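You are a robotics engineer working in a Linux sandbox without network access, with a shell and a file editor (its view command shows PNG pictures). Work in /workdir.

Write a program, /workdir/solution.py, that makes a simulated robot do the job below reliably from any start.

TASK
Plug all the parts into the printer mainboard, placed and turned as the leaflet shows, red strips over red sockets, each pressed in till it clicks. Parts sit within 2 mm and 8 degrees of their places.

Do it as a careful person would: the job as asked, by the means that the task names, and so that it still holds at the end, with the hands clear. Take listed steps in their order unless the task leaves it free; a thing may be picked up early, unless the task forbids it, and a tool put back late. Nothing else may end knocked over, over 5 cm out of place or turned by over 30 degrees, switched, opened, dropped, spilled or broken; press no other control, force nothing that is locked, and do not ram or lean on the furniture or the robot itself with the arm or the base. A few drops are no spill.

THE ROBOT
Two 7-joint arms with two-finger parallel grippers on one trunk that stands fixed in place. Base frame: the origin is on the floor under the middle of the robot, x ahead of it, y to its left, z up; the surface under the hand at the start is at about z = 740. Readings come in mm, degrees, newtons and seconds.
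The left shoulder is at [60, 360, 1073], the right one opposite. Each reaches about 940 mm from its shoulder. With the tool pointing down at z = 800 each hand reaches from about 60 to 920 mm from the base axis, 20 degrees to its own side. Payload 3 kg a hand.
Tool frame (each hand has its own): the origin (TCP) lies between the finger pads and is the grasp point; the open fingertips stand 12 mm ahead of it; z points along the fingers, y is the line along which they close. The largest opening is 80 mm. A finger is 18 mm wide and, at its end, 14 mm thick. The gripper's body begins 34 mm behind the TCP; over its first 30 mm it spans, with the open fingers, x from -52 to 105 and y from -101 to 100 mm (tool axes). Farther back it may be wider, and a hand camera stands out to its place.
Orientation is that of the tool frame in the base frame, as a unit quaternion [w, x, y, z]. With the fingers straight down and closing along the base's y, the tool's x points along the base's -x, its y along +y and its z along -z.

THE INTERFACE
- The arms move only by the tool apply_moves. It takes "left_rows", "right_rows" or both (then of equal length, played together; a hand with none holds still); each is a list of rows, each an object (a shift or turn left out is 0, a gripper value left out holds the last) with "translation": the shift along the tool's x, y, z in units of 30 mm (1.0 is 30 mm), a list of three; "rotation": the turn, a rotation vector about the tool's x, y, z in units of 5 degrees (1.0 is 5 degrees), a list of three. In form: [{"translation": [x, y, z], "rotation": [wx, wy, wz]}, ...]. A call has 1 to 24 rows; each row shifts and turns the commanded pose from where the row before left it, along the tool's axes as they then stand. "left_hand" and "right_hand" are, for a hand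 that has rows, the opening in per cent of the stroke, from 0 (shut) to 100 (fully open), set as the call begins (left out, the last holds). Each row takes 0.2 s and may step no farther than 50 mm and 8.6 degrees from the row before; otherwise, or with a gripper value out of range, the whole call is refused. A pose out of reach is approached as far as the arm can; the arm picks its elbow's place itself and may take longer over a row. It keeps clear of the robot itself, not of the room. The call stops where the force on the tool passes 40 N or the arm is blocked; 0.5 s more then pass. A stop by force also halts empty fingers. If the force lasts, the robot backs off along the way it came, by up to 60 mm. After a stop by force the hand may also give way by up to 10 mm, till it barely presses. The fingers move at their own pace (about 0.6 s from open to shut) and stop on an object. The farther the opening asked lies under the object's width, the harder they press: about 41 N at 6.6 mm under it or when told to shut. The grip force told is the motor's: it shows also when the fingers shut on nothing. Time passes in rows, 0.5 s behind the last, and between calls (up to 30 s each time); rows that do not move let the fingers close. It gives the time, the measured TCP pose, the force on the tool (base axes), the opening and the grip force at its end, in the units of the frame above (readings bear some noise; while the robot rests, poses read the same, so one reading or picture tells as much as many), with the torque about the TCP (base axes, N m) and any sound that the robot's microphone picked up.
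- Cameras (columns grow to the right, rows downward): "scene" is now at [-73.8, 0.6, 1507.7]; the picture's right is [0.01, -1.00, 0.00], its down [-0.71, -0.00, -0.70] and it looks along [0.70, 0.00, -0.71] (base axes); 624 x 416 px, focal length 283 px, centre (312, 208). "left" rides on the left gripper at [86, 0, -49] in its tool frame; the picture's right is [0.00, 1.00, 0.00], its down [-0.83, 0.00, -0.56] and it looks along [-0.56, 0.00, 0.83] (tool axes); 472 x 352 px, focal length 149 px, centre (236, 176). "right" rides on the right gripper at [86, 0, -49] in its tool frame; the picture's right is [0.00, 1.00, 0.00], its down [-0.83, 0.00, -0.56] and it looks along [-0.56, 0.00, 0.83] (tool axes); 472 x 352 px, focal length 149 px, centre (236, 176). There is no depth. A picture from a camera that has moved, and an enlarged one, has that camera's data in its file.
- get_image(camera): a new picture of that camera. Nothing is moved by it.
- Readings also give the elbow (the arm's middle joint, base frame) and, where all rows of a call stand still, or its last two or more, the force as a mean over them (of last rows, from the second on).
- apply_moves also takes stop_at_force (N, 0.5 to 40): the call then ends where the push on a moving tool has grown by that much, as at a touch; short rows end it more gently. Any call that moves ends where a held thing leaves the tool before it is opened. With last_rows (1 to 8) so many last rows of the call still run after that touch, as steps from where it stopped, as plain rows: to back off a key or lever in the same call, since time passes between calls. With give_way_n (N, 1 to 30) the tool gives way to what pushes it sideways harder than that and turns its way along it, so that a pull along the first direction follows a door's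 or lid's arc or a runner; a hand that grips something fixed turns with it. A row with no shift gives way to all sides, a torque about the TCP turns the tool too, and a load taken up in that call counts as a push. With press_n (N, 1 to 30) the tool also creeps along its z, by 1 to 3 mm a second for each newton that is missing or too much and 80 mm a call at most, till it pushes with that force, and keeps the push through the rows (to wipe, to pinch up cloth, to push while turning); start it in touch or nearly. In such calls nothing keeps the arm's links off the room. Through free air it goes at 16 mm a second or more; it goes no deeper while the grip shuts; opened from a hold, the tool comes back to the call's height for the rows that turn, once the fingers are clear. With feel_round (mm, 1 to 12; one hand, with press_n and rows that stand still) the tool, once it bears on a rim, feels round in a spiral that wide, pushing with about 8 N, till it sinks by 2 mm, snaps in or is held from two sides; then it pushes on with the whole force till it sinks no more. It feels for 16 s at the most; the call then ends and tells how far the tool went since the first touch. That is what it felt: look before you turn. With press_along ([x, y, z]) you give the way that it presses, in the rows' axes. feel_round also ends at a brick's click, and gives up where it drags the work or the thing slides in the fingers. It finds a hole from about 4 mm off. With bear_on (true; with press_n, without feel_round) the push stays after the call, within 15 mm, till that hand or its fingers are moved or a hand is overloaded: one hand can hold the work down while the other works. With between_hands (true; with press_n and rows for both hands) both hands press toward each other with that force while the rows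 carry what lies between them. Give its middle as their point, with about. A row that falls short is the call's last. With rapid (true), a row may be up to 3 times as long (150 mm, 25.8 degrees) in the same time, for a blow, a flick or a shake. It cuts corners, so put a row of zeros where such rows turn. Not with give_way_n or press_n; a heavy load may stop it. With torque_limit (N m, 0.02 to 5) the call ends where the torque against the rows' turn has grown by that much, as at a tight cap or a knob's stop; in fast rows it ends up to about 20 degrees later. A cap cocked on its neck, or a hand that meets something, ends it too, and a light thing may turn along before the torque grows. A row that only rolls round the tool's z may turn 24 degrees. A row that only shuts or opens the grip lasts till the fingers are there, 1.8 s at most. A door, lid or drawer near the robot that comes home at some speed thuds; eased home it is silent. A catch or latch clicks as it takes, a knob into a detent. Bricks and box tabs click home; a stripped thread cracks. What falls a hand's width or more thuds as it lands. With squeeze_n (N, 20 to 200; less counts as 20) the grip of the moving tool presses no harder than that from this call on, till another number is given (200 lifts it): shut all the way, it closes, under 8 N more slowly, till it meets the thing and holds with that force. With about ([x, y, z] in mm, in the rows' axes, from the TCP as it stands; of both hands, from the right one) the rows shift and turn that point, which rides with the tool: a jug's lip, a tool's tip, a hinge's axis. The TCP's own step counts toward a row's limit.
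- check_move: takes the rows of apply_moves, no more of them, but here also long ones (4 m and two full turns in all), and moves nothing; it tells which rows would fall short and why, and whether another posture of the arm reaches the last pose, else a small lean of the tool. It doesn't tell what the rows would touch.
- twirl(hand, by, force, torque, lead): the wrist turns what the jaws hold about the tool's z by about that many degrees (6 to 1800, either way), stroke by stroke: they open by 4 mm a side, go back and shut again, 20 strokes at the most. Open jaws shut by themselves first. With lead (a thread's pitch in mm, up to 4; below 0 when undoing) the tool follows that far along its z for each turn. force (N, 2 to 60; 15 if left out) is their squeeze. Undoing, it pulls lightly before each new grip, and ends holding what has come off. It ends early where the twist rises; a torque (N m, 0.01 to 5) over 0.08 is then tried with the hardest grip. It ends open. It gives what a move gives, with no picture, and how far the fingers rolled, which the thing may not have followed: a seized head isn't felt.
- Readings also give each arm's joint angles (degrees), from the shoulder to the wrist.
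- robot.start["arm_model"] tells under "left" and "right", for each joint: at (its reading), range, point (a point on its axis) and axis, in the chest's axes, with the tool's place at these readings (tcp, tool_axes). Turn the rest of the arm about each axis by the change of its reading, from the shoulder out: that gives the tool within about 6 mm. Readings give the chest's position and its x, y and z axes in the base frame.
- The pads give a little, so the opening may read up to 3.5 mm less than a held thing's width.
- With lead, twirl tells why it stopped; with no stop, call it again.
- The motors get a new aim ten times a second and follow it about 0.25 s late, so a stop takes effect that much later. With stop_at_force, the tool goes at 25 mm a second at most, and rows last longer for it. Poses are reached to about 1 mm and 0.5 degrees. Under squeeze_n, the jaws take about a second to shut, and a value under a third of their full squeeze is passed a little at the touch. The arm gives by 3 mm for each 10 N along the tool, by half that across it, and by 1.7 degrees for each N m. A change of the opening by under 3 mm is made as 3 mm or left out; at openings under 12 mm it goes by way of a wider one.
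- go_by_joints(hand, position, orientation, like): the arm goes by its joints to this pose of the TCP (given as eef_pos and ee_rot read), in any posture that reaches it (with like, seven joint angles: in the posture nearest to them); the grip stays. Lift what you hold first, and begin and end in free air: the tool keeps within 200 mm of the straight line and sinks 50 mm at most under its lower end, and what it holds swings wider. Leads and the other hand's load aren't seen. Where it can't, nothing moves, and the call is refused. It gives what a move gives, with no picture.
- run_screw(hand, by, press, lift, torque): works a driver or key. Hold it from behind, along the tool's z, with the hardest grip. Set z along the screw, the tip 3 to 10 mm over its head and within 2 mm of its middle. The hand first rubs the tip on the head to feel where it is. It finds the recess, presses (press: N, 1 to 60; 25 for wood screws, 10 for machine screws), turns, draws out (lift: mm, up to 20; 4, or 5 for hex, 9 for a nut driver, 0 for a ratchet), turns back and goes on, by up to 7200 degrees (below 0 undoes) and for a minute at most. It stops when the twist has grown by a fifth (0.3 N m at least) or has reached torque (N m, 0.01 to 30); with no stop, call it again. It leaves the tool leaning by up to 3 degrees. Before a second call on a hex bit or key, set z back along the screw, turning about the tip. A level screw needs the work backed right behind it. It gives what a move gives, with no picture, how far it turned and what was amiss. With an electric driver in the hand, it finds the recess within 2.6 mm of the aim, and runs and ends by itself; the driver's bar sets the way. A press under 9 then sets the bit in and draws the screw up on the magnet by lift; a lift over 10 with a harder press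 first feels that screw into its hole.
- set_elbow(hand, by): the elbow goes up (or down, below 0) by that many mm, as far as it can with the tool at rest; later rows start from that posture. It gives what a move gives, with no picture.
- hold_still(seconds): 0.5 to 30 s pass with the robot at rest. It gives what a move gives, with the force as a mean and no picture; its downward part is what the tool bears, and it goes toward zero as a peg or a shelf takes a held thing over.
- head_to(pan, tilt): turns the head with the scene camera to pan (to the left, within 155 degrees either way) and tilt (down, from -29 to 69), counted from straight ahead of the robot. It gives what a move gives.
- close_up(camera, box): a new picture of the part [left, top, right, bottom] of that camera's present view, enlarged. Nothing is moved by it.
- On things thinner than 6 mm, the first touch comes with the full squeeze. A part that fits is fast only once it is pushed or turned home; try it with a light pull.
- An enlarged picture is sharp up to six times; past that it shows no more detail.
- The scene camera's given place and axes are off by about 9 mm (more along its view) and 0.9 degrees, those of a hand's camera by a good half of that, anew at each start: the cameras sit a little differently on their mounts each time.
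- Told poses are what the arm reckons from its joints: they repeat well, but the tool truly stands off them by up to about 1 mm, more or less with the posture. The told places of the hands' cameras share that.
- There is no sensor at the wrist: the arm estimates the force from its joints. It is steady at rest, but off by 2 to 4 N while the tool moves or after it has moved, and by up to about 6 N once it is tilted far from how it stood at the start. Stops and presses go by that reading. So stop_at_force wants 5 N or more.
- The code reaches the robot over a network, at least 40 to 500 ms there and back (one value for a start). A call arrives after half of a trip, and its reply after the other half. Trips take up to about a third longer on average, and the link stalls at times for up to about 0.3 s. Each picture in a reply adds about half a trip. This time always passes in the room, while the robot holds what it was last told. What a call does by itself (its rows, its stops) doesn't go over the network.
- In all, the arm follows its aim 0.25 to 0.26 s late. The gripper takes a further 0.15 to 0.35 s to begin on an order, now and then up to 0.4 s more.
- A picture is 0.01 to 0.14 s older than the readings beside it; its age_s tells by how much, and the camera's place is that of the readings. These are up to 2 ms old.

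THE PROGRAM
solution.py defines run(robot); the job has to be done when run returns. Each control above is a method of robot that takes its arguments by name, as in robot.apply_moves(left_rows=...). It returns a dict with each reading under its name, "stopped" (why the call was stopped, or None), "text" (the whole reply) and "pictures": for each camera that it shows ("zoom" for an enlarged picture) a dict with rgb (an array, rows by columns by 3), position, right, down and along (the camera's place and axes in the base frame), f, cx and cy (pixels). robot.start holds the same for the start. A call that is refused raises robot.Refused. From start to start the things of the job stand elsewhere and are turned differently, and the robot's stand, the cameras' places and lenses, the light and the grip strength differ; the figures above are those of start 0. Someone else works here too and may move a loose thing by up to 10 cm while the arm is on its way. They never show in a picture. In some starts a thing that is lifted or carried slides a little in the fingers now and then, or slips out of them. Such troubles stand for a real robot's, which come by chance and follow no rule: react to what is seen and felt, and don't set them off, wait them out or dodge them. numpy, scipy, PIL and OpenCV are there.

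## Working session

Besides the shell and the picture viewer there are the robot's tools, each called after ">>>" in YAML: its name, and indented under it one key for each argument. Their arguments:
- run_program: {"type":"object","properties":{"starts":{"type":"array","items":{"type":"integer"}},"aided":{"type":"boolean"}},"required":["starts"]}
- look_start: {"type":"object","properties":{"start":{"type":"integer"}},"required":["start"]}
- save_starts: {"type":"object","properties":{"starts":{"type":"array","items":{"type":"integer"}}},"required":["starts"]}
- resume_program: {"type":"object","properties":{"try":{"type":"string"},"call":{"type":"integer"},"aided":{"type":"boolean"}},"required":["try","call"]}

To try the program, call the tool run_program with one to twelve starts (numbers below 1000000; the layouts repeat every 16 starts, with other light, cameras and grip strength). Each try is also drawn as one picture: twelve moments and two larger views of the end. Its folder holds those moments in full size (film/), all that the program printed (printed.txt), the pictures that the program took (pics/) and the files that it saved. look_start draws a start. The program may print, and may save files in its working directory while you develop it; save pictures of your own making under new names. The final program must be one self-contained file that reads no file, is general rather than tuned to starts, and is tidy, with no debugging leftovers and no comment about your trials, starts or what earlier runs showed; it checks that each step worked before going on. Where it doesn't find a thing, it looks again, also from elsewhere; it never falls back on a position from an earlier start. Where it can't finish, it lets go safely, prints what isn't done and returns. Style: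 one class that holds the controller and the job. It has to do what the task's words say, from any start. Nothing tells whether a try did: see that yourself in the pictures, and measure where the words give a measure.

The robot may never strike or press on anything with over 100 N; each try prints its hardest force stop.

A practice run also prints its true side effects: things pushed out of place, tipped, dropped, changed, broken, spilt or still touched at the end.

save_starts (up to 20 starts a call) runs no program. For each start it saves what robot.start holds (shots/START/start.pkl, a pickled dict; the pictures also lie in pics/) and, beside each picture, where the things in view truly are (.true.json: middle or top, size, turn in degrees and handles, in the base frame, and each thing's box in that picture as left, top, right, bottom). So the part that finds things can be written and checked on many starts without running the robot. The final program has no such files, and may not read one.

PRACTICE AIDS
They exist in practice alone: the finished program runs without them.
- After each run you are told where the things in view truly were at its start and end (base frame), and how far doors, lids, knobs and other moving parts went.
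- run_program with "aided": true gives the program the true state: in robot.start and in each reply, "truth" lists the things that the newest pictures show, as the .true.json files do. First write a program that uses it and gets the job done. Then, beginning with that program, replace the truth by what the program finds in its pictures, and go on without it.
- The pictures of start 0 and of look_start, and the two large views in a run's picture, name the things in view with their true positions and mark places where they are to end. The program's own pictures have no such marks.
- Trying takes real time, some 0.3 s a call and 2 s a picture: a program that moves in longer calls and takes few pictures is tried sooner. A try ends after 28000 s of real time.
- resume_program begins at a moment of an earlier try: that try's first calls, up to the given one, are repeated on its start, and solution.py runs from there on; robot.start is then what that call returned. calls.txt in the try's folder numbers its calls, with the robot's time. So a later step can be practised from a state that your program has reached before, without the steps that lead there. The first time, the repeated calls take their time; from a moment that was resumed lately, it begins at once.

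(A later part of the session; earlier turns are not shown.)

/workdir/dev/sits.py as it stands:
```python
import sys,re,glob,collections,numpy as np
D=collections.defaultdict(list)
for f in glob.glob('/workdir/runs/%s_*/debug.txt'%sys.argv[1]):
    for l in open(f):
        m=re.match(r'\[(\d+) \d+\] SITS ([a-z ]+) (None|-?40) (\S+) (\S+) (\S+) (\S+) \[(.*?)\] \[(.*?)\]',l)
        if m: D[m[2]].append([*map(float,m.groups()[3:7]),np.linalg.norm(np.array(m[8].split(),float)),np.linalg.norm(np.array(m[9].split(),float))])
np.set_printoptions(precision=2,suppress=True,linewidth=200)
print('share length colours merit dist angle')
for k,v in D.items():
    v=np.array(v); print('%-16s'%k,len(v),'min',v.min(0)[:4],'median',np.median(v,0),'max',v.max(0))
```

```bash
cd /workdir && sed -n '520,720p' dev/f_job.py
```

```text
                best = grasp
        for grasp in self.grasps(part, side_grips(kind), points):
            if best and grasp.merit <= best.merit:
                break
            taking = self.best_taking(grasp.hand, kind, inverse(grasp.tool), grasp.width)
            if taking and (best is None or grasp.merit + taking.merit > best.merit):
                best, grasp.merit = grasp, grasp.merit + taking.merit
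        return best

    def best_grasp(self, part):
        """The grasp that gets a part into the board, or else one that gets it to a better place; if any."""
        points = self.obstacles(middle_of(part), part)
        direct = self.way_to_plug(part, points)
        if direct and direct.merit > 5:
            return direct
        moving = self.grasps(part, square_grips(part), points)[:1]
        if not moving or moving[0].merit < 6:
            moving += self.grasps(part, skew_grips(part), points, 3.0)[:1]
        for grasp in moving:
            grasp.merit, grasp.interim = min(grasp.merit, 9) - 5, True
        return max(moving + [direct] * bool(direct), key=lambda grasp: grasp.merit, default=None)

    def best_sweep(self, part):
        """The best push that gets a part out of a tight spot, if any."""
        options = [Record(**vars(push), hand=hand, part=part)
                   for push in sweeps(part, self.obstacles(middle_of(part), part)) for hand in HANDS
                   if min(reach(hand, push.start), reach(hand, push.end)) > 3
                   and not any(close(push.start, T, 10, 40) for T in self.failed_poses)]
        return max(options, key=lambda push: push.merit, default=None)

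    def places(self, hand, lying):
        """Free spots, the best first, each with the ways in which the hand can set its part down there, lying so."""
        held, points = self.held[hand], self.obstacles()
        boxes = gripper_boxes(self.opening(hand), self.opening(hand) + 8)
        spots = [np.array([max(self.table.near + 150, 400) + x, y, TABLE]) for x in (0, 40, 80) for y in range(-300, 301, 50)]
        spots.sort(key=lambda spot: 0.1 * abs(spot[1] - 60 * SIDE[hand]) - min(norm((points - spot)[:, :2]).min(), 100))
        for spot in spots:
            near = self.obstacles(spot)
            for yaw in range(0, 360, 30):
                part = Record(kind=held.kind, pose=shift(*spot) @ turn(z=yaw) @ lying)
                T = part.pose @ inverse(held.pose)
                raised = shift(z=max(0.5 - headroom(T, boxes, NOWHERE, 0), 0) * -T[2, 2])
                if raised[2, 3] < 8 and reach(hand, T) > 5 and headroom(raised @ T, boxes, near, 8) > 0:
                    yield Record(tool=raised @ T, part=part, near=near)

    def best_place(self, hand):
        """The tool's pose that sets the held part down on a free spot, turned so that it is easy to go on from there.

        A part that can't be laid on one of its faces is stood on the table as it hangs.
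        """
        held, options = self.held[hand], []
        downness = [-(rest @ inverse(held.pose))[2, 2] for rest in held.kind.rests]
        for k in np.argsort(downness)[::-1]:
            if downness[k] < 0.55 or any(merit > 6 for merit, _ in options):
                break
            for count, place in enumerate(itertools.islice(self.places(hand, held.kind.rests[k]), 36)):
                if count % 12 == 0 and any(merit > 6 for merit, _ in options):
                    break
                onward = self.way_to_plug(place.part, place.near)
                options.append(((onward.merit if onward else -5) + downness[k] - 1, place.tool))
        hanging = shift(z=-apply(DOWN @ held.pose, held.kind.cloud)[:, 2].min()) @ DOWN @ held.pose
        options = options or [(0, place.tool) for place in itertools.islice(self.places(hand, hanging), 1)]
        debug("place", [round(m, 1) for m, _ in options])
        if not options:
            raise RuntimeError(f"there is no place to set the {held.kind.name} down")
        return max(options, key=lambda option: option[0])[1]

    def standing_in(self, part):
        """The open step in whose socket a loose part stands the right way round, if any."""
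        for step, way in itertools.product(self.open_steps(part.kind), part.kind.ways):
            T = inverse(self.seat(step, way)) @ part.pose
            if norm(T[:2, 3]) < 2.5 and -2.5 < T[2, 3] < part.kind.pins - 0.7 and norm(rotvec(T)) < 10:
                return Record(step=step, way=way)
        return None

    # ------------------------------------------------------------ handling

    def take(self, hand, part, grasp):
        """Goes in from the hand's place over a part and shuts the fingers on it; gives it as it is then held."""
        view = self.look_again(hand, part)
        if self.approach(hand, part.pose @ grasp.tool @ shift(z=1.2 * grasp.thin)) > 3:
            raise RuntimeError(f"the fingers didn't get down to the {part.kind.name}")
        self.look_again(hand, part, [view])
        self.grip(hand, 0)
        debug("gripped", self.opening(hand), grasp.width, self.now[f"{hand}_grasp_force"], self.force(hand))
        if not EMPTY < self.opening(hand) < grasp.width + 2:
            self.grip(hand, grasp.opening)
            raise RuntimeError(f"the fingers missed the {part.kind.name}")
        guesses = gripped(part.kind, inverse(self.tool(hand)) @ part.pose)
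        return Record(kind=part.kind, pose=guesses[0], guesses=guesses, tries=0, sure=True)

    def pick(self, grasp):
        hand, part = grasp.hand, grasp.part
        debug("PICK", part.kind.name, middle_of(part), hand, grasp.merit, grasp.opening, grasp.tool[:3, 3], grasp.tool[:3, 2], (part.pose @ grasp.tool)[:3, 2])
        self.failed_poses.append(part.pose @ grasp.tool)
        self.bring(hand, hovering(part.pose @ grasp.tool), grasp.opening)
        self.loose = [other for other in self.loose if other is not part]
        self.expect(part.kind, middle_of(part))
        held = self.held[hand] = self.take(hand, part, grasp)
        self.move(hand, shift(z=6) @ self.aim[hand], 3.0)
        self.withdraw(hand)
        self.look_in_hand(hand, held.guesses)
        self.hints = []
        if not grasp.interim:
            self.failed_poses.pop()

    def sweep(self, push):
        """Pushes a part along what it lies on."""
        hand, part = push.hand, push.part
        debug("SWEEP", part.kind.name, middle_of(part), hand, push.merit, push.opening, (push.end - push.start)[:3, 3], push.start[:3, 2])
        self.failed_poses.append(push.start)
        self.bring(hand, hovering(push.start), push.opening)
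        self.loose = [other for other in self.loose if other is not part]
        self.expect(part.kind, middle_of(part))
        before = middle_of(part)
        self.look_again(hand, part)
        start, end = (shift(*middle_of(part) - before) @ T for T in (push.start, push.end))
        if self.approach(hand, start) < 2:
            self.move(hand, end, 4.0, stop_at_force=9)
            self.expect(part.kind, middle_of(part) + (self.tool(hand) - start)[:3, 3])
            self.move(hand, shift(*3 * unit((start - end)[:3, 3])) @ self.aim[hand], 3.0)
        self.withdraw(hand)

    def put_down(self, hand):
        held, place = self.held[hand], self.best_place(hand)
        debug("PUT DOWN", held.kind.name, place[:3, 3], place[:3, 2])
        self.bring(hand, hovering(place, self.load(hand)))
        if self.approach(hand, place) > 12:
            raise RuntimeError(f"something is in the way of setting the {held.kind.name} down")
        self.expect(held.kind, apply(self.tool(hand) @ held.pose, held.kind.middle))
        self.held[hand] = None
        self.grip(hand, max(self.opening(hand) + 8, 12))
        self.withdraw(hand)

    def pass_on(self, giver, taking):
        """The other hand takes the part by its top."""
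        taker, held = OTHER[giver], self.held[giver]
        debug("PASS", held.kind.name, giver, taking.merit, taking.place[:3, 2])
        self.failed_poses.append(taking.place)
        self.bring(giver, taking.place)
        self.look_in_hand(giver)
        grasp = taking_grasp(held.kind, held.pose, self.opening(giver) + 1, taking.top)
        part = Record(kind=held.kind, pose=self.tool(giver) @ held.pose)
        if not held.sure or not grasp or grasp.merit < 5.8 or slack(taker, part.pose @ grasp.tool) < 0:
            return
        self.travel(grasp.opening, **{taker: part.pose @ grasp.tool @ shift(z=-40)})
        try:
            self.held = {giver: None, taker: self.take(taker, part, grasp)}
            self.grip(giver, max(self.opening(giver) + 8, 12))
        finally:
            self.play({hand: line(self.aim[hand], self.aim[hand] @ shift(z=-40), 15.0) for hand in HANDS})
        self.failed_poses.pop()
        self.park(giver)
        self.look_in_hand(taker, self.held[taker].guesses)

    def sight_board(self, hand, step, views=()):
        """Fits the board anew as this hand sees it round a socket; gives how far that socket was off."""
        board, before = self.fixtures[BOARD.name], self.seat(step)
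        views = [*views, self.look(hand, before[:3, 3], 130.0)]
        if self.refit(board, views) < 0.5 and self.refit(board, views + [self.look(hand)], 120) < 0.3:
            raise RuntimeError("the mainboard isn't where it was")
        return apart(before, self.seat(step))[0]

    def sight_pins(self, hand, seat):
        """Fits the board, and the part over its socket, as its own hand and the other one see them.

        Gives the part's place relative to its seat.
        """
        own, board = self.look_at_held(hand), self.fixtures[BOARD.name]
        self.sight_board(hand, seat.step, [own])
        side = self.look(OTHER[hand], self.seat(seat.step)[:3, 3])
        others = self.covers([own], board.pose[:3, 3], board) + [(part.kind.shape, part.pose) for part in self.carried()]
        seen = fit(BOARD.shape, board.pose, [side], (4, 3, 2, 2, 1, 1), others, (board.pose, [3, 3, 3, 0.3, 0.3, 0.3]))
        debug("side", seen.share, (seen.pose - board.pose)[:3, 3], rotvec(seen.pose @ inverse(board.pose)))
        side.camera = board.pose @ inverse(seen.pose) @ side.camera
        self.fit_in_hand(hand, [own, side] if seen.share > 0.3 else [own])
        return (inverse(self.seat(seat.step)) @ self.tool(hand) @ self.held[hand].pose)[:3, 3]

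    def push(self, hand, home, limit, mouth=np.inf):
        """Pushes straight down till the part clicks or the force passes the limit, then eases off.

        home is the tool's level with the part seated; higher than mouth over that, the push stays light.
        """
        rest, self.clicked = self.force(hand), False
        while not self.clicked:
            force, height = self.force(hand) - rest, self.tool(hand)[2, 3] - home
            debug("  push", height, force)
            if force[2] > (LIGHT_PUSH if height > mouth else limit) or height < -4 or self.aim[hand][2, 3] < home - 30:
                break
            sideways = 0.1 * (force[:2] - np.clip(force[:2], -1, 1))
            if not self.play({hand: [shift(*sideways, -1.5) @ self.aim[hand]]}):
                break
        debug("pushed", self.clicked, self.tool(hand)[2, 3] - home, self.force(hand) - rest)
        self.move(hand, self.tool(hand))

    def plug(self, hand, seat):
        """Sets the held part into its socket and presses it in, while the other hand watches from the side."""
        held, watcher = self.held[hand], OTHER[hand]
        kind = held.kind
        debug("PLUG", kind.name, hand, seat.step, seat.way, seat.spare)
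```

```bash
cd /workdir && sed -n '720,920p' dev/f_job.py; sed -n '276,286p' dev/f_job.py
```

```text
        def target(height, x=0.0, y=0.0):
            return self.seat(seat.step) @ shift(x, y, height) @ turn(z=seat.way) @ inverse(held.pose)

        for _ in range(3):
            self.bring(hand, target(CEILING - self.seat(seat.step)[2, 3] + kind.pins))
            if self.sight_board(hand, seat.step, [self.look_at_held(hand)]) < 8:
                break
        socket = self.seat(seat.step)
        yaw = heading(socket[:, 1]) - 45 * SIDE[watcher] - heading(socket[:3, 3] - shoulder(watcher))
        self.travel(80.0, 120.0, **{watcher: self.viewpoint(watcher, socket[:3, 3], 290, 55, yaw)})
        self.sight_pins(hand, seat)
        for x, y in AIM_OFFSETS:
            if not self.move(hand, target(kind.pins + 7), 5.0, stop_at_force=8):
                raise RuntimeError(f"the {kind.name} met something over its socket")
            self.sight_pins(hand, seat)
            if not held.sure or not self.can_plug(hand, seat):
                return self.withdraw(hand)
            self.move(hand, target(kind.pins + 3, x, y), 5.0)
            self.hone(hand, target(kind.pins + 3, x, y), 0.2)
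            self.push(hand, target(0)[2, 3], FIRM_PUSH, np.inf if kind.tight else 0.55 * kind.pins)
            debug("ERROR", kind.name, (inverse(self.seat(seat.step)) @ self.tool(hand) @ held.pose)[:3, 3], (x, y))
            if self.clicked:
                break
            offset = self.sight_pins(hand, seat)
            debug("OFFSET", offset)
            if held.sure and offset[2] < kind.pins - 1.5 and norm(offset[:2]) < 2:
                self.push(hand, target(0)[2, 3], FULL_PUSH)
                break
            self.move(hand, shift(z=5) @ self.aim[hand], 2.0)
        else:
            held.sure = False
            return self.withdraw(hand)
        self.held[hand] = None
        self.grip(hand, max(self.opening(hand) + 6, 12))
        self.withdraw(hand)
        self.check_seated(hand, seat, self.clicked)

    def press_home(self, part, seat):
        """Presses with shut fingers on the top of a part that stands in its socket."""
        kind = part.kind
        grips = [shift(z=kind.top + TIP) @ turn(z=yaw) @ DOWN for yaw in (0, 180)]
        hand, grip = max(itertools.product(HANDS, grips), key=lambda way: reach(way[0], self.seat(seat.step) @ way[1]))
        debug("PRESS", kind.name, hand, seat.step)
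        self.loose = [other for other in self.loose if other is not part]
        self.bring(hand, hovering(self.seat(seat.step) @ grip), 12.0)
        self.sight_board(hand, seat.step)
        self.grip(hand, 0)
        self.move(hand, shift(z=kind.pins + 3) @ self.seat(seat.step) @ grip, 5.0, stop_at_force=8)
        self.push(hand, (self.seat(seat.step) @ grip)[2, 3], FULL_PUSH)
        self.withdraw(hand)
        self.grip(hand, 40)
        self.check_seated(hand, seat, True)

    def sits(self, hand, step):
        """Whether a step's part is seen in its place, from where the hand stands or else from one of two sides."""
        kind, way = STEPS[step][0], self.seated[step]
        for yaw in (None, -40, 40):
            if yaw:
                self.bring(hand, self.viewpoint(hand, self.seat(step)[:3, 3], 135, 34, yaw))
            self.sight_board(hand, step)
            seat = self.seat(step, way)
            views = [self.look(hand, apply(seat, kind.middle), 50.0)]
            others = [(shape, T) for shape, T in self.covers(views, seat[:3, 3]) if not close(T, seat, 1, 1)]
            found = rate(kind, seat, views, (3, 2, 2, 1, 1), others, (seat, [1, 1, 1, 1, 1, 2]))
            debug("SITS", kind.name, yaw, found.share, found.length, found.colours, found.merit, (inverse(seat) @ found.pose)[:3, 3], rotvec(inverse(seat) @ found.pose))
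            shot("sits", kind.shape, found.pose, views, others)
            if found.share > 0.4 and found.colours > 15 and found.merit > 45 and close(found.pose, seat, 1.5, 6):
                return True
        return False

    def check_seated(self, hand, seat, pressed):
        """Counts a step as done if its part was pressed home and is seen to sit in its place."""
        self.seated[seat.step] = seat.way
        self.doubted.add(seat.step)
        if pressed and self.sits(hand, seat.step):
            debug("SEATED", STEPS[seat.step][0].name, "[]")
            self.doubted.remove(seat.step)

    def check_all(self):
        """Looks once more at each part in the board."""
        if not self.fixtures_known:
            self.find_fixtures()
        board = self.fixtures[BOARD.name]
        self.locate(board, "left")
        for step in sorted(self.seated, key=lambda step: STEPS[step][1][0]):
            hand = "left" if STEPS[step][1][0] < 10 else "right"
            point = apply(board.pose, (-45 * SIDE[hand], 0, 20))
            if norm(self.aim[hand][:3, 3] - point) > 100:
                self.bring(hand, self.viewpoint(hand, point, 150, 30, 0))
            if not self.sits(hand, step):
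                debug("DOUBT", STEPS[step][0].name, step)
                self.doubted.add(step)

    # ------------------------------------------------------------ the job

    def go_on_with(self, hand, kind):
        """Plugs in the part that a hand holds, passes it on, or sets it down to take it anew."""
        held = self.held[hand]
        held.tries += 1
        if held.kind is kind and held.sure and held.tries <= 3:
            seat = self.best_seat(hand, kind, inverse(held.pose))
            if self.can_plug(hand, seat):
                return self.plug(hand, seat)
            taking = self.best_taking(hand, kind, held.pose, self.opening(hand) + 1)
            if taking:
                return self.pass_on(hand, taking)
        return self.put_down(hand)

    def advance(self, kind):
        """Does the next thing that brings a part of this kind nearer to its socket.

        What has fallen onto the board is taken off first, since it is in the way of the other parts.
        """
        for hand in HANDS:
            if self.held[hand]:
                return self.go_on_with(hand, kind)
        if not self.fixtures_known:
            self.find_fixtures()
        if any(kind is missing for missing in self.wanted()):
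            self.find_parts()
        own = [part for part in self.loose if part.kind is kind]
        for part in own:
            if self.standing_in(part):
                return self.press_home(part, self.standing_in(part))
        fallen = [part for part in self.loose if not self.standing_in(part)
                  and self.over(BOARD.name, apply(part.pose, part.kind.shape.corners))]
        for parts in (fallen, own):
            grasp = max(filter(None, map(self.best_grasp, parts)), key=lambda grasp: grasp.merit, default=None)
            push = next(filter(None, map(self.best_sweep, parts)), None) if not grasp or grasp.merit < 0.5 else None
            if push or grasp:
                return self.sweep(push) if push else self.pick(grasp)
        self.loose = [part for part in self.loose if part.kind is not kind]
        raise RuntimeError(f"no {kind.name} is found that can be taken")

    def back_off(self):
        """After a setback: notes what has left the hands, and takes them clear of the table."""
        self.fixtures_known = False
        for hand in HANDS:
            self.aim[hand] = self.aim[hand] if close(self.aim[hand], self.tool(hand), 15, 5) else self.tool(hand)
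            held = self.held[hand]
            if held:
                self.grip(hand, 0)
            if held and self.opening(hand) < EMPTY:
                self.expect(held.kind, np.array([*(self.tool(hand) @ held.pose)[:2, 3], TABLE + 10]))
                self.held[hand] = None
            if self.tool(hand)[2, 3] < CEILING + TIP:
                self.withdraw(hand)
        self.park_both()

    def attempt(self, action, *arguments):
        """Runs an action, after backing off if the one before went wrong; tells whether it ran to its end."""
        try:
            if not self.clear:
                self.back_off()
            action(*arguments)
            self.clear = True
        except (RuntimeError, ValueError, self.robot.Refused) as setback:
            debug("SETBACK", action.__name__, type(setback).__name__[:3], setback)
            self.setbacks, self.clear = self.setbacks + 1, False
        return self.clear

    def work(self):
        """Does the open steps in the leaflet's order; a kind of part that goes wrong too often is left for later."""
        patience = {kind.name: 30 + 10 * sum(own is kind for own, _ in STEPS) for kind in KINDS}
        while True:
            while self.doubted and not any(self.held.values()):
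                step = self.doubted.pop()
                self.expect(STEPS[step][0], apply(self.seat(step), STEPS[step][0].middle))
                del self.seated[step]
            kind = next((kind for kind in KINDS if self.open_steps(kind) and patience[kind.name] > 0), None)
            if not kind:
                return
            patience[kind.name] -= 1 if self.attempt(self.advance, kind) else 4

    def let_go(self):
        """Sets down what the hands still hold, and takes them clear."""
        for hand in HANDS:
            if self.held[hand]:
                self.put_down(hand)
        self.park_both()

    def run(self):
        for _ in range(3):
            self.work()
            checked = self.attempt(self.let_go) and self.attempt(self.check_all)
            missing = [kind.name for step, (kind, _) in enumerate(STEPS) if step not in self.seated or step in self.doubted]
            if checked and not missing:
                break
        if not any(self.attempt(self.let_go) for _ in range(3)):
            print("The hands aren't clear.")
        print(f"Not plugged in: {', '.join(missing)}." if missing else "All parts are plugged in.")


def run(robot):
    Assembly(robot).run()
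        level = turn(*tool[:3, :3].T @ np.degrees(np.cross(board.pose[:3, 2], [0, 0, 1])))
        self.mount[hand] = level @ self.mount[hand]
        board.pose = tool @ level @ inverse(tool) @ board.pose
        self.calibrated.add(hand)
        debug("levelled", hand, board.pose[:3, 3], rotvec(board.pose), rotvec(level))

    def refit(self, thing, views, reach=0, play=0.7):
        """Fits a fixture anew, looking for it within the reach; tells which share of its edges is found."""
        starts = [thing.pose]
        if reach:
            yaws = heading(thing.pose[:, 0]) + np.arange(-20, 21, 10)
```

>>> run_program:
  starts: [82,83,84,85,86,87,88,89]

```text
start 82: the program ran to its end; ended at 1403 s after 1047 calls; force stops 0; side effects: none; picture: runs/019_start82/film.png
truly, at the start (base frame, mm): printer mainboard middle [578.0, 3.0, 752.0], turned -97.0 degrees; stepper driver middle [813.0, -305.0, 747.0], turned -142.0 degrees; stepper driver middle [663.0, -240.0, 757.0], turned 90.0 degrees; stepper driver middle [386.0, -245.0, 747.0], turned 175.0 degrees; stepper driver middle [461.0, -220.0, 747.0], turned 71.0 degrees; stepper driver middle [587.0, -240.0, 757.0], turned -90.0 degrees; wireless module middle [728.0, -119.0, 747.0], turned 15.0 degrees; heater relay middle [574.0, 229.0, 753.0], turned 16.0 degrees; memory card middle [608.0, 179.0, 760.0], turned -83.0 degrees; terminal block middle [880.0, 227.0, 746.0], turned -57.0 degrees; terminal block middle [707.0, 224.0, 752.0], turned -124.0 degrees; blade fuse middle [723.0, 109.0, 742.0], turned 39.0 degrees; blade fuse middle [638.0, 277.0, 756.0], turned -83.0 degrees; fuse tray middle [640.0, 246.0, 748.0], turned -83.0 degrees; driver tray middle [625.0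, -240.0, 746.0], turned -90.0 degrees; leaflet middle [870.0, -17.0, 873.0], turned -92.0 degrees
truly, at the end (base frame, mm): printer mainboard middle [578.0, 3.0, 752.0], turned -96.0 degrees; stepper driver middle [604.0, -75.0, 766.0], turned -96.0 degrees; stepper driver middle [613.0, 12.0, 766.0], turned -96.0 degrees; stepper driver middle [610.0, -17.0, 766.0], turned -96.0 degrees; stepper driver middle [607.0, -46.0, 766.0], turned -96.0 degrees; stepper driver middle [616.0, 41.0, 766.0], turned -96.0 degrees; wireless module middle [545.0, -62.0, 761.0], turned -96.0 degrees; heater relay middle [572.0, 5.0, 765.0], turned 84.0 degrees; memory card middle [531.0, -23.0, 769.0], turned -96.0 degrees; terminal block middle [583.0, 77.0, 766.0], turned -96.0 degrees; terminal block middle [619.0, 74.0, 766.0], turned -96.0 degrees; blade fuse middle [546.0, 82.0, 764.0], turned 84.0 degrees; blade fuse middle [542.0, 48.0, 764.0], turned -96.0 degrees; fuse tray middle [640.0, 246.0, 748.0], turned -83.0 degrees; driver tray middle [626.0, -240.0, 746.0], turned -90.0 degrees
All parts are plugged in.

start 83: the program ran to its end; ended at 1434 s after 963 calls; force stops 0; side effects: none; picture: runs/019_start83/film.png
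truly, at the start (base frame, mm): printer mainboard middle [614.0, 61.0, 752.0], turned -88.0 degrees; stepper driver middle [718.0, -50.0, 747.0], turned 25.0 degrees; stepper driver middle [663.0, -190.0, 757.0], turned 90.0 degrees; stepper driver middle [805.0, -173.0, 747.0], turned 116.0 degrees; stepper driver middle [480.0, -145.0, 747.0], turned -45.0 degrees; stepper driver middle [587.0, -190.0, 757.0], turned -90.0 degrees; wireless module middle [751.0, -285.0, 747.0], turned -5.0 degrees; heater relay middle [724.0, 397.0, 748.0], turned 173.0 degrees; memory card middle [576.0, 219.0, 760.0], turned -92.0 degrees; terminal block middle [471.0, 242.0, 746.0], turned 115.0 degrees; terminal block middle [429.0, 298.0, 746.0], turned -154.0 degrees; blade fuse middle [456.0, -73.0, 742.0], turned 122.0 degrees; blade fuse middle [621.0, 310.0, 756.0], turned -92.0 degrees; driver tray middle [625.0, -190.0, 746.0], turned -90.0 degrees; fuse tray middle [618.0, 280.0, 748.0], turned -92.0 degrees; leaflet middle [861.0, 71.0, 873.0], turned -94.0 degrees
truly, at the end (base frame, mm): printer mainboard middle [614.0, 61.0, 752.0], turned -89.0 degrees; stepper driver middle [649.0, 17.0, 766.0], turned -88.0 degrees; stepper driver middle [647.0, 75.0, 766.0], turned -89.0 degrees; stepper driver middle [649.0, -12.0, 766.0], turned -89.0 degrees; stepper driver middle [648.0, 46.0, 766.0], turned -89.0 degrees; stepper driver middle [646.0, 104.0, 766.0], turned -88.0 degrees; wireless module middle [589.0, -8.0, 761.0], turned -89.0 degrees; heater relay middle [608.0, 63.0, 765.0], turned 91.0 degrees; memory card middle [570.0, 29.0, 769.0], turned -89.0 degrees; terminal block middle [646.0, 137.0, 766.0], turned -89.0 degrees; terminal block middle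 [610.0, 136.0, 766.0], turned -89.0 degrees; blade fuse middle [572.0, 135.0, 764.0], turned 92.0 degrees; blade fuse middle [573.0, 101.0, 764.0], turned -89.0 degrees; fuse tray middle [618.0, 280.0, 748.0], turned -92.0 degrees; driver tray middle [624.0, -190.0, 746.0], turned -90.0 degrees
All parts are plugged in.

start 84: the program ran to its end; ended at 1742 s after 1041 calls; force stops 0; side effects: none; picture: runs/019_start84/film.png
truly, at the start (base frame, mm): printer mainboard middle [629.0, 40.0, 752.0], turned -100.0 degrees; stepper driver middle [665.0, -106.0, 752.0], turned -113.0 degrees; stepper driver middle [713.0, -190.0, 757.0], turned 90.0 degrees; stepper driver middle [844.0, -265.0, 747.0], turned -128.0 degrees; stepper driver middle [677.0, -336.0, 747.0], turned -105.0 degrees; stepper driver middle [637.0, -190.0, 757.0], turned -90.0 degrees; wireless module middle [579.0, -280.0, 747.0], turned -175.0 degrees; heater relay middle [778.0, 43.0, 748.0], turned -58.0 degrees; memory card middle [635.0, 228.0, 760.0], turned -90.0 degrees; terminal block middle [504.0, 270.0, 746.0], turned -66.0 degrees; terminal block middle [860.0, 312.0, 746.0], turned 77.0 degrees; blade fuse middle [755.0, 131.0, 742.0], turned 33.0 degrees; blade fuse middle [677.0, 321.0, 756.0], turned -90.0 degrees; blade fuse middle [489.0, 175.0, 742.0], turned 148.0 degrees; fuse tray middle [675.0, 290.0, 748.0], turned -90.0 degrees; driver tray middle [675.0, -190.0, 746.0], turned -90.0 degrees
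truly, at the end (base frame, mm): printer mainboard middle [628.0, 41.0, 752.0], turned -100.0 degrees; stepper driver middle [654.0, -9.0, 766.0], turned -100.0 degrees; stepper driver middle [664.0, 48.0, 766.0], turned -100.0 degrees; stepper driver middle [649.0, -38.0, 766.0], turned -100.0 degrees; stepper driver middle [659.0, 19.0, 766.0], turned -100.0 degrees; wireless module middle [591.0, -21.0, 762.0], turned -100.0 degrees; heater relay middle [623.0, 44.0, 765.0], turned -100.0 degrees; memory card middle [580.0, 19.0, 768.0], turned -101.0 degrees; terminal block middle [675.0, 109.0, 766.0], turned 80.0 degrees; terminal block middle [640.0, 115.0, 766.0], turned 80.0 degrees; blade fuse middle [602.0, 122.0, 764.0], turned -100.0 degrees; blade fuse middle [596.0, 88.0, 764.0], turned -101.0 degrees; blade fuse middle [590.0, 55.0, 764.0], turned 81.0 degrees; fuse tray middle [675.0, 290.0, 748.0], turned -90.0 degrees; driver tray middle [675.0, -190.0, 746.0], turned -90.0 degrees
All parts are plugged in.

start 85: the program ran to its end; ended at 5618 s after 3966 calls; force stops 0; side effects: mb driver0 is still touched; picture: runs/019_start85/film.png
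truly, at the start (base frame, mm): printer mainboard middle [716.0, 17.0, 752.0], turned -99.0 degrees; stepper driver middle [834.0, 3.0, 747.0], turned 111.0 degrees; stepper driver middle [813.0, -240.0, 757.0], turned 90.0 degrees; stepper driver middle [787.0, -374.0, 747.0], turned -65.0 degrees; stepper driver middle [725.0, -122.0, 747.0], turned 70.0 degrees; stepper driver middle [737.0, -240.0, 757.0], turned -90.0 degrees; wireless module middle [803.0, -280.0, 751.0], turned -4.0 degrees; heater relay middle [863.0, 229.0, 752.0], turned -2.0 degrees; memory card middle [735.0, 178.0, 760.0], turned -90.0 degrees; terminal block middle [643.0, 156.0, 746.0], turned 89.0 degrees; terminal block middle [907.0, 368.0, 746.0], turned -95.0 degrees; blade fuse middle [772.0, 182.0, 746.0], turned -94.0 degrees; blade fuse middle [777.0, 271.0, 756.0], turned -90.0 degrees; driver tray middle [775.0, -240.0, 746.0], turned -90.0 degrees
truly, at the end (base frame, mm): printer mainboard middle [659.0, 35.0, 752.0], turned -101.0 degrees; stepper driver middle [510.0, 199.0, 788.0], turned -176.0 degrees; wireless module middle [802.0, -280.0, 751.0], turned -4.0 degrees; heater relay middle [863.0, 229.0, 752.0], turned -2.0 degrees; memory card middle [735.0, 178.0, 760.0], turned -90.0 degrees; terminal block middle [643.0, 156.0, 746.0], turned 89.0 degrees; blade fuse middle [772.0, 182.0, 746.0], turned -94.0 degrees; blade fuse middle [777.0, 271.0, 756.0], turned -90.0 degrees; fuse tray middle [775.0, 240.0, 748.0], turned -90.0 degrees; driver tray middle [774.0, -240.0, 746.0], turned -90.0 degrees; gearbox base middle [680.0, 420.0, 540.0], turned -90.0 degrees
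The hands aren't clear.
Not plugged in: stepper driver, wireless module, heater relay, terminal block, terminal block, yellow fuse, blue fuse, red fuse, memory card.

start 86: the program ran to its end; ended at 1260 s after 969 calls; force stops 0; side effects: none; picture: runs/019_start86/film.png
truly, at the start (base frame, mm): printer mainboard middle [632.0, 38.0, 752.0], turned -89.0 degrees; stepper driver middle [811.0, -313.0, 747.0], turned -88.0 degrees; stepper driver middle [713.0, -190.0, 757.0], turned 90.0 degrees; stepper driver middle [485.0, -197.0, 747.0], turned 173.0 degrees; stepper driver middle [683.0, -267.0, 751.0], turned 24.0 degrees; stepper driver middle [637.0, -190.0, 757.0], turned -90.0 degrees; wireless module middle [432.0, 35.0, 747.0], turned -176.0 degrees; heater relay middle [661.0, 164.0, 748.0], turned -5.0 degrees; memory card middle [635.0, 228.0, 760.0], turned -90.0 degrees; terminal block middle [913.0, 317.0, 746.0], turned -119.0 degrees; terminal block middle [734.0, 477.0, 746.0], turned -13.0 degrees; blade fuse middle [484.0, 233.0, 742.0], turned -91.0 degrees; blade fuse middle [677.0, 321.0, 756.0], turned -90.0 degrees; blade fuse middle [466.0, 161.0, 742.0], turned 77.0 degrees; driver tray middle [675.0, -190.0, 746.0], turned -90.0 degrees; fuse tray middle [675.0, 290.0, 748.0], turned -90.0 degrees
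truly, at the end (base frame, mm): printer mainboard middle [633.0, 40.0, 752.0], turned -89.0 degrees; stepper driver middle [668.0, 24.0, 766.0], turned -89.0 degrees; stepper driver middle [667.0, 53.0, 766.0], turned -89.0 degrees; stepper driver middle [668.0, -5.0, 766.0], turned -89.0 degrees; stepper driver middle [668.0, -34.0, 766.0], turned -89.0 degrees; stepper driver middle [667.0, 82.0, 766.0], turned -89.0 degrees; wireless module middle [609.0, -28.0, 761.0], turned -89.0 degrees; heater relay middle [628.0, 42.0, 765.0], turned 91.0 degrees; memory card middle [590.0, 9.0, 768.0], turned -89.0 degrees; terminal block middle [631.0, 115.0, 766.0], turned 90.0 degrees; terminal block middle [667.0, 115.0, 766.0], turned 91.0 degrees; blade fuse middle [593.0, 115.0, 764.0], turned 91.0 degrees; blade fuse middle [593.0, 47.0, 764.0], turned 91.0 degrees; fuse tray middle [675.0, 290.0, 748.0], turned -90.0 degrees; driver tray middle [675.0, -187.0, 746.0], turned -90.0 degrees
All parts are plugged in.

start 87: the program ran to its end; ended at 1841 s after 1096 calls; force stops 0; side effects: none; picture: runs/019_start87/film.png
truly, at the start (base frame, mm): printer mainboard middle [601.0, 28.0, 752.0], turned -86.0 degrees; stepper driver middle [600.0, -105.0, 751.0], turned 8.0 degrees; stepper driver middle [663.0, -190.0, 757.0], turned 90.0 degrees; stepper driver middle [732.0, -11.0, 747.0], turned 95.0 degrees; stepper driver middle [479.0, -15.0, 747.0], turned -30.0 degrees; stepper driver middle [587.0, -190.0, 757.0], turned -90.0 degrees; wireless module middle [482.0, -178.0, 747.0], turned 130.0 degrees; heater relay middle [748.0, 273.0, 748.0], turned 118.0 degrees; memory card middle [585.0, 228.0, 760.0], turned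 -90.0 degrees; terminal block middle [616.0, 366.0, 750.0], turned -109.0 degrees; terminal block middle [685.0, 322.0, 750.0], turned -56.0 degrees; blade fuse middle [729.0, 142.0, 742.0], turned -105.0 degrees; blade fuse middle [627.0, 321.0, 756.0], turned -90.0 degrees; blade fuse middle [688.0, 188.0, 750.0], turned -36.0 degrees; driver tray middle [625.0, -190.0, 746.0], turned -90.0 degrees; fuse tray middle [625.0, 290.0, 748.0], turned -90.0 degrees
truly, at the end (base frame, mm): printer mainboard middle [600.0, 27.0, 752.0], turned -87.0 degrees; stepper driver middle [637.0, -16.0, 766.0], turned -87.0 degrees; stepper driver middle [634.0, 42.0, 766.0], turned -87.0 degrees; stepper driver middle [639.0, -45.0, 766.0], turned -87.0 degrees; stepper driver middle [635.0, 13.0, 766.0], turned -87.0 degrees; stepper driver middle [632.0, 71.0, 766.0], turned -87.0 degrees; wireless module middle [579.0, -43.0, 762.0], turned -86.0 degrees; heater relay middle [594.0, 29.0, 765.0], turned -87.0 degrees; memory card middle [558.0, -6.0, 768.0], turned -87.0 degrees; terminal block middle [630.0, 104.0, 766.0], turned -87.0 degrees; terminal block middle [594.0, 102.0, 766.0], turned -87.0 degrees; blade fuse middle [558.0, 65.0, 764.0], turned -88.0 degrees; fuse tray middle [628.0, 296.0, 748.0], turned -88.0 degrees; driver tray middle [625.0, -190.0, 746.0], turned -90.0 degrees
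All parts are plugged in.

start 88: the program ran to its end; ended at 1554 s after 1061 calls; force stops 0; side effects: none; picture: runs/019_start88/film.png
truly, at the start (base frame, mm): printer mainboard middle [642.0, -3.0, 752.0], turned -91.0 degrees; stepper driver middle [526.0, -344.0, 747.0], turned 151.0 degrees; stepper driver middle [713.0, -240.0, 757.0], turned 90.0 degrees; stepper driver middle [813.0, -314.0, 747.0], turned -119.0 degrees; stepper driver middle [611.0, -281.0, 752.0], turned -43.0 degrees; stepper driver middle [637.0, -240.0, 757.0], turned -90.0 degrees; wireless module middle [668.0, -414.0, 747.0], turned 56.0 degrees; heater relay middle [741.0, 300.0, 753.0], turned 161.0 degrees; memory card middle [635.0, 178.0, 760.0], turned -90.0 degrees; terminal block middle [574.0, 393.0, 746.0], turned 43.0 degrees; terminal block middle [827.0, 338.0, 746.0], turned -134.0 degrees; blade fuse middle [565.0, 283.0, 742.0], turned -90.0 degrees; blade fuse middle [677.0, 271.0, 756.0], turned -90.0 degrees; fuse tray middle [675.0, 240.0, 748.0], turned -90.0 degrees; driver tray middle [675.0, -240.0, 746.0], turned -90.0 degrees
truly, at the end (base frame, mm): printer mainboard middle [640.0, -3.0, 752.0], turned -91.0 degrees; stepper driver middle [674.0, -20.0, 766.0], turned -91.0 degrees; stepper driver middle [674.0, 9.0, 766.0], turned -91.0 degrees; stepper driver middle [673.0, -49.0, 766.0], turned -91.0 degrees; stepper driver middle [673.0, -78.0, 766.0], turned -91.0 degrees; stepper driver middle [675.0, 38.0, 766.0], turned -91.0 degrees; wireless module middle [613.0, -71.0, 762.0], turned -90.0 degrees; heater relay middle [634.0, -1.0, 765.0], turned -91.0 degrees; memory card middle [595.0, -32.0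, 769.0], turned -91.0 degrees; terminal block middle [675.0, 71.0, 766.0], turned 89.0 degrees; terminal block middle [639.0, 72.0, 766.0], turned -91.0 degrees; blade fuse middle [601.0, 73.0, 764.0], turned 89.0 degrees; driver tray middle [676.0, -240.0, 746.0], turned -90.0 degrees; fuse tray middle [675.0, 240.0, 748.0], turned -90.0 degrees
All parts are plugged in.

start 89: the program ran to its end; ended at 1540 s after 1024 calls; force stops 0; side effects: none; picture: runs/019_start89/film.png
truly, at the start (base frame, mm): printer mainboard middle [596.0, -11.0, 752.0], turned -81.0 degrees; stepper driver middle [704.0, -398.0, 747.0], turned 163.0 degrees; stepper driver middle [662.0, -242.0, 757.0], turned 88.0 degrees; stepper driver middle [708.0, -56.0, 747.0], turned 128.0 degrees; stepper driver middle [424.0, 44.0, 747.0], turned -131.0 degrees; stepper driver middle [586.0, -240.0, 757.0], turned -92.0 degrees; wireless module middle [873.0, -264.0, 747.0], turned -83.0 degrees; heater relay middle [674.0, 275.0, 752.0], turned 63.0 degrees; memory card middle [585.0, 178.0, 760.0], turned -90.0 degrees; terminal block middle [411.0, 184.0, 746.0], turned -147.0 degrees; terminal block middle [777.0, 253.0, 746.0], turned 124.0 degrees; blade fuse middle [533.0, 391.0, 742.0], turned 144.0 degrees; blade fuse middle [627.0, 271.0, 756.0], turned -90.0 degrees; blade fuse middle [736.0, 144.0, 742.0], turned 33.0 degrees; driver tray middle [624.0, -241.0, 746.0], turned -92.0 degrees; fuse tray middle [625.0, 240.0, 748.0], turned -90.0 degrees
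truly, at the end (base frame, mm): printer mainboard middle [596.0, -11.0, 752.0], turned -81.0 degrees; stepper driver middle [636.0, -50.0, 766.0], turned -81.0 degrees; stepper driver middle [627.0, 8.0, 766.0], turned -81.0 degrees; stepper driver middle [641.0, -78.0, 766.0], turned -81.0 degrees; stepper driver middle [632.0, -21.0, 766.0], turned -81.0 degrees; stepper driver middle [623.0, 36.0, 766.0], turned -81.0 degrees; wireless module middle [581.0, -82.0, 761.0], turned -81.0 degrees; heater relay middle [590.0, -9.0, 766.0], turned 99.0 degrees; memory card middle [557.0, -47.0, 769.0], turned -81.0 degrees; terminal block middle [617.0, 69.0, 766.0], turned 99.0 degrees; terminal block middle [582.0, 63.0, 766.0], turned -82.0 degrees; blade fuse middle [544.0, 58.0, 764.0], turned 99.0 degrees; blade fuse middle [550.0, 23.0, 764.0], turned -81.0 degrees; blade fuse middle [555.0, -10.0, 764.0], turned -80.0 degrees; driver tray middle [625.0, -241.0, 746.0], turned -92.0 degrees; fuse tray middle [625.0, 240.0, 748.0], turned -90.0 degrees
All parts are plugged in.
```

```bash
cd /workdir && cat dev/odd.sh && bash dev/odd.sh 019 | cut -c1-220 | head -90
```

```text
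#!/bin/bash
# odd.sh RUNPREFIX: only the lines of the condensed log that aren't plain successes
for d in /workdir/runs/$1_start*; do echo "=== ${d##*start}"; python3 /workdir/dev/brief.py $d | cut -c1-170 | grep -v -E '^$|^[0-9]+/[0-9]+s [a-z]+ +\[[^]]*\] (left|right) [0-9. ]+((pass )?plug \(T [-0-9.]+\) OK\[[^]]*\]|put) *$' | head -${2:-14}; done
=== 82
 4 !! advance Run the right camera doesn't make out its fingers 
 9 !! advance Run the right camera doesn't make out its fingers 
=== 83
722/1074s blue [620 310 755] left 16.00 1 plug (T -0.05) OK[] sweep 
=== 84
628/1094s termi [503 269 746] left 11.50 2 pass plug (F 6.15) OFFSET (T 0.30) OK[] 
=== 85
 375 !! advance Run an arm can't reach its goal put 
 387 !! advance Run an arm can't reach its goal put 
 400 !! advance Run an arm can't reach its goal put 
 412 !! advance Run an arm can't reach its goal put 
 425 !! advance Run an arm can't reach its goal put 
 437 !! advance Run an arm can't reach its goal put 
 450 !! advance Run an arm can't reach its goal put 
 463 !! advance Run an arm can't reach its goal put 
 476 !! advance Run an arm can't reach its goal put 
 489 !! advance Run an arm can't reach its goal put 
 502 !! advance Run an arm can't reach its goal put 
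 515 !! advance Run an arm can't reach its goal put 
 528 !! advance Run an arm can't reach its goal put 
 540 !! advance Run an arm can't reach its goal put 
=== 86
255/351s stepp [ 484 -195 747] right 11.50 pass plug 
 302 !! advance Run the stepper driver met something over its socket press (T 0.89) OK[] 
539/730s termi [733 476 746] left 11.50 2 pass plug (F 6.31) OK[] 
=== 87
332/546s stepp [731 -10 747] right 3.59 3 
 335 !! advance Run the stepper driver isn't where it was 
889/1488s red [687 187 749] left 2.62 29 
 892 !! advance Run the red fuse isn't where it was 
=== 88
=== 89
390/591s wirel [ 873 -263 746] right 1.80 5 plug put 
```

```bash
cd /workdir && python3 dev/sits.py 019 | cut -c1-200 | head -40
```

```text
share length colours merit dist angle
stepper driver   74 min [  0.52 159.76 122.89 144.45] median [  0.7  232.99 202.04 232.94   0.45   0.65] max [  0.8  281.78 265.38 301.31   1.29   1.42]
wireless module  14 min [  0.55 190.28 358.55 219.64] median [  0.76 296.35 504.94 431.     0.43   0.58] max [  0.86 414.75 575.19 600.49   1.23   1.33]
heater relay     14 min [  0.71 105.31 319.36 198.43] median [  0.84 145.74 362.72 264.56   0.73   0.53] max [  0.89 165.83 387.98 310.97   1.14   0.89]
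terminal block   28 min [  0.61 158.48  51.33 134.69] median [  0.77 186.81  94.56 173.36   0.22   0.41] max [  0.84 227.89 155.59 250.29   0.46   0.66]
yellow fuse      14 min [ 0.52 56.66 71.19 48.25] median [ 0.66 80.32 98.54 86.36  0.51  0.53] max [  0.75 106.91 106.75 118.98   1.13   1.36]
blue fuse        14 min [ 0.61 66.34 95.39 73.98] median [  0.69  87.29 114.28  98.23   0.39   0.78] max [  0.77  96.42 139.79 122.69   0.71   1.49]
red fuse         15 min [ 0.42 46.38 76.31 37.12] median [ 0.64 80.82 93.56 86.21  0.54  0.72] max [  0.76 108.22 163.31 118.85   0.98   1.41]
memory card      16 min [ 0.5  27.68 34.6  22.28] median [ 0.78 93.88 67.75 96.7   0.46  0.5 ] max [  0.88 109.78 121.25 138.67   1.03   1.16]
```

View /workdir/runs/019_start85/film.png

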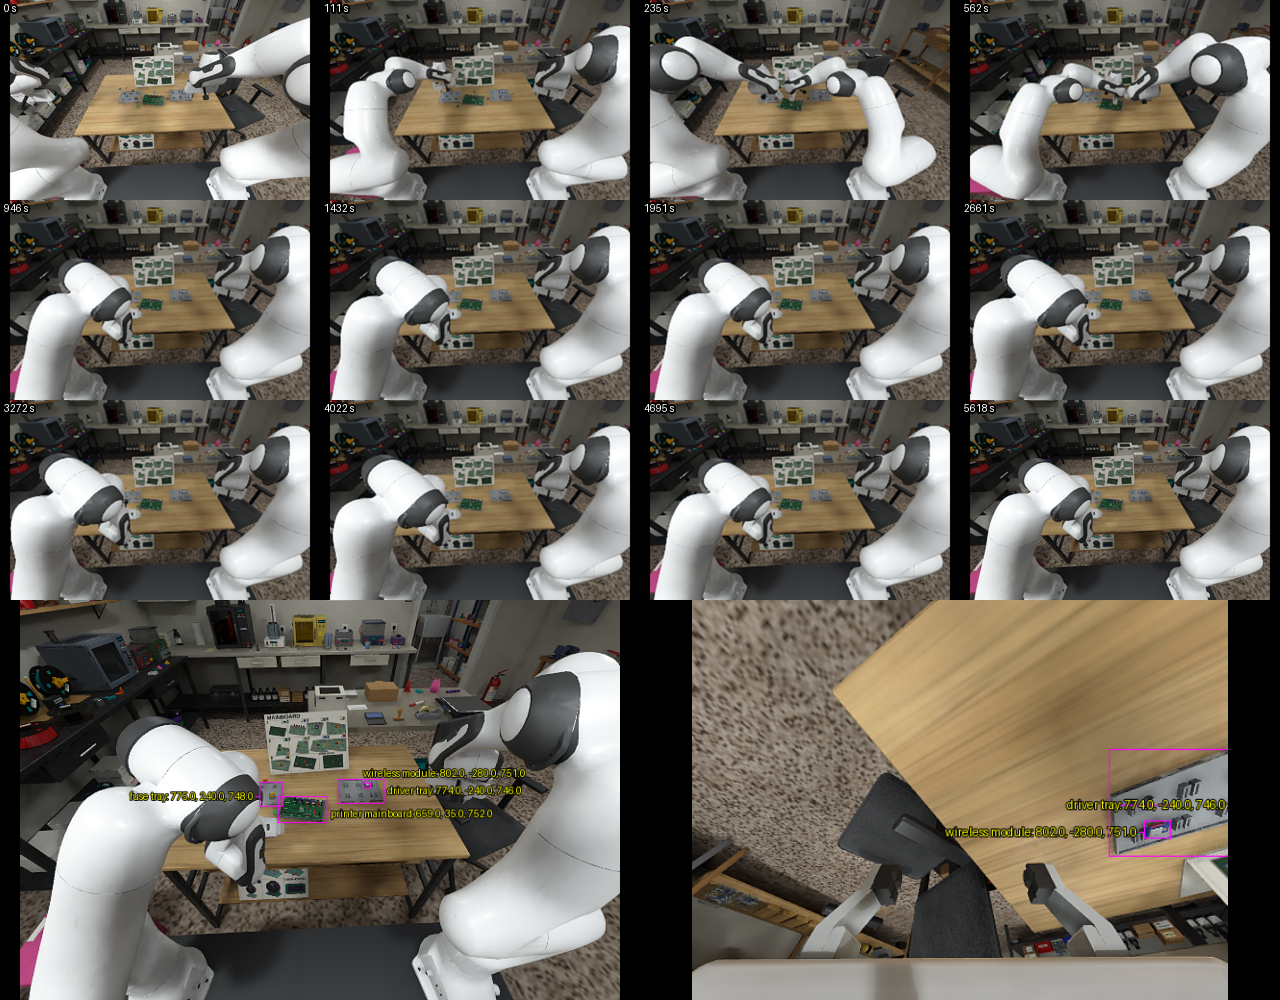

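```bash
cd /workdir && python3 dev/brief.py runs/019_start85 | cut -c1-200 | head -22; grep -n "SETBACK" runs/019_start85/debug.txt | head -3
```

```text
100/190s stepp [ 812 -239 757] right 16.00 plug (T -0.30) OK[] 
153/269s stepp [ 736 -239 757] right 16.00 plug (T -0.30) OK[] 
203/340s stepp [ 787 -373 747] right 11.50 pass plug (T -0.04) OK[] 
275/457s stepp [ 724 -121 747] right 10.18 pass plug (T -0.24) OK[] 
347/571s stepp [833 3 747] left 3.82 28 put 
 375 !! advance Run an arm can't reach its goal put 
 387 !! advance Run an arm can't reach its goal put 
 400 !! advance Run an arm can't reach its goal put 
 412 !! advance Run an arm can't reach its goal put 
 425 !! advance Run an arm can't reach its goal put 
 437 !! advance Run an arm can't reach its goal put 
 450 !! advance Run an arm can't reach its goal put 
 463 !! advance Run an arm can't reach its goal put 
 476 !! advance Run an arm can't reach its goal put 
 489 !! advance Run an arm can't reach its goal put 
 502 !! advance Run an arm can't reach its goal put 
 515 !! advance Run an arm can't reach its goal put 
 528 !! advance Run an arm can't reach its goal put 
 540 !! advance Run an arm can't reach its goal put 
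 553 !! advance Run an arm can't reach its goal put 
 565 !! advance Run an arm can't reach its goal put 
205:[375 630] SETBACK advance Run an arm can't reach its goal
209:[387 646] SETBACK advance Run an arm can't reach its goal
213:[400 665] SETBACK advance Run an arm can't reach its goal
```

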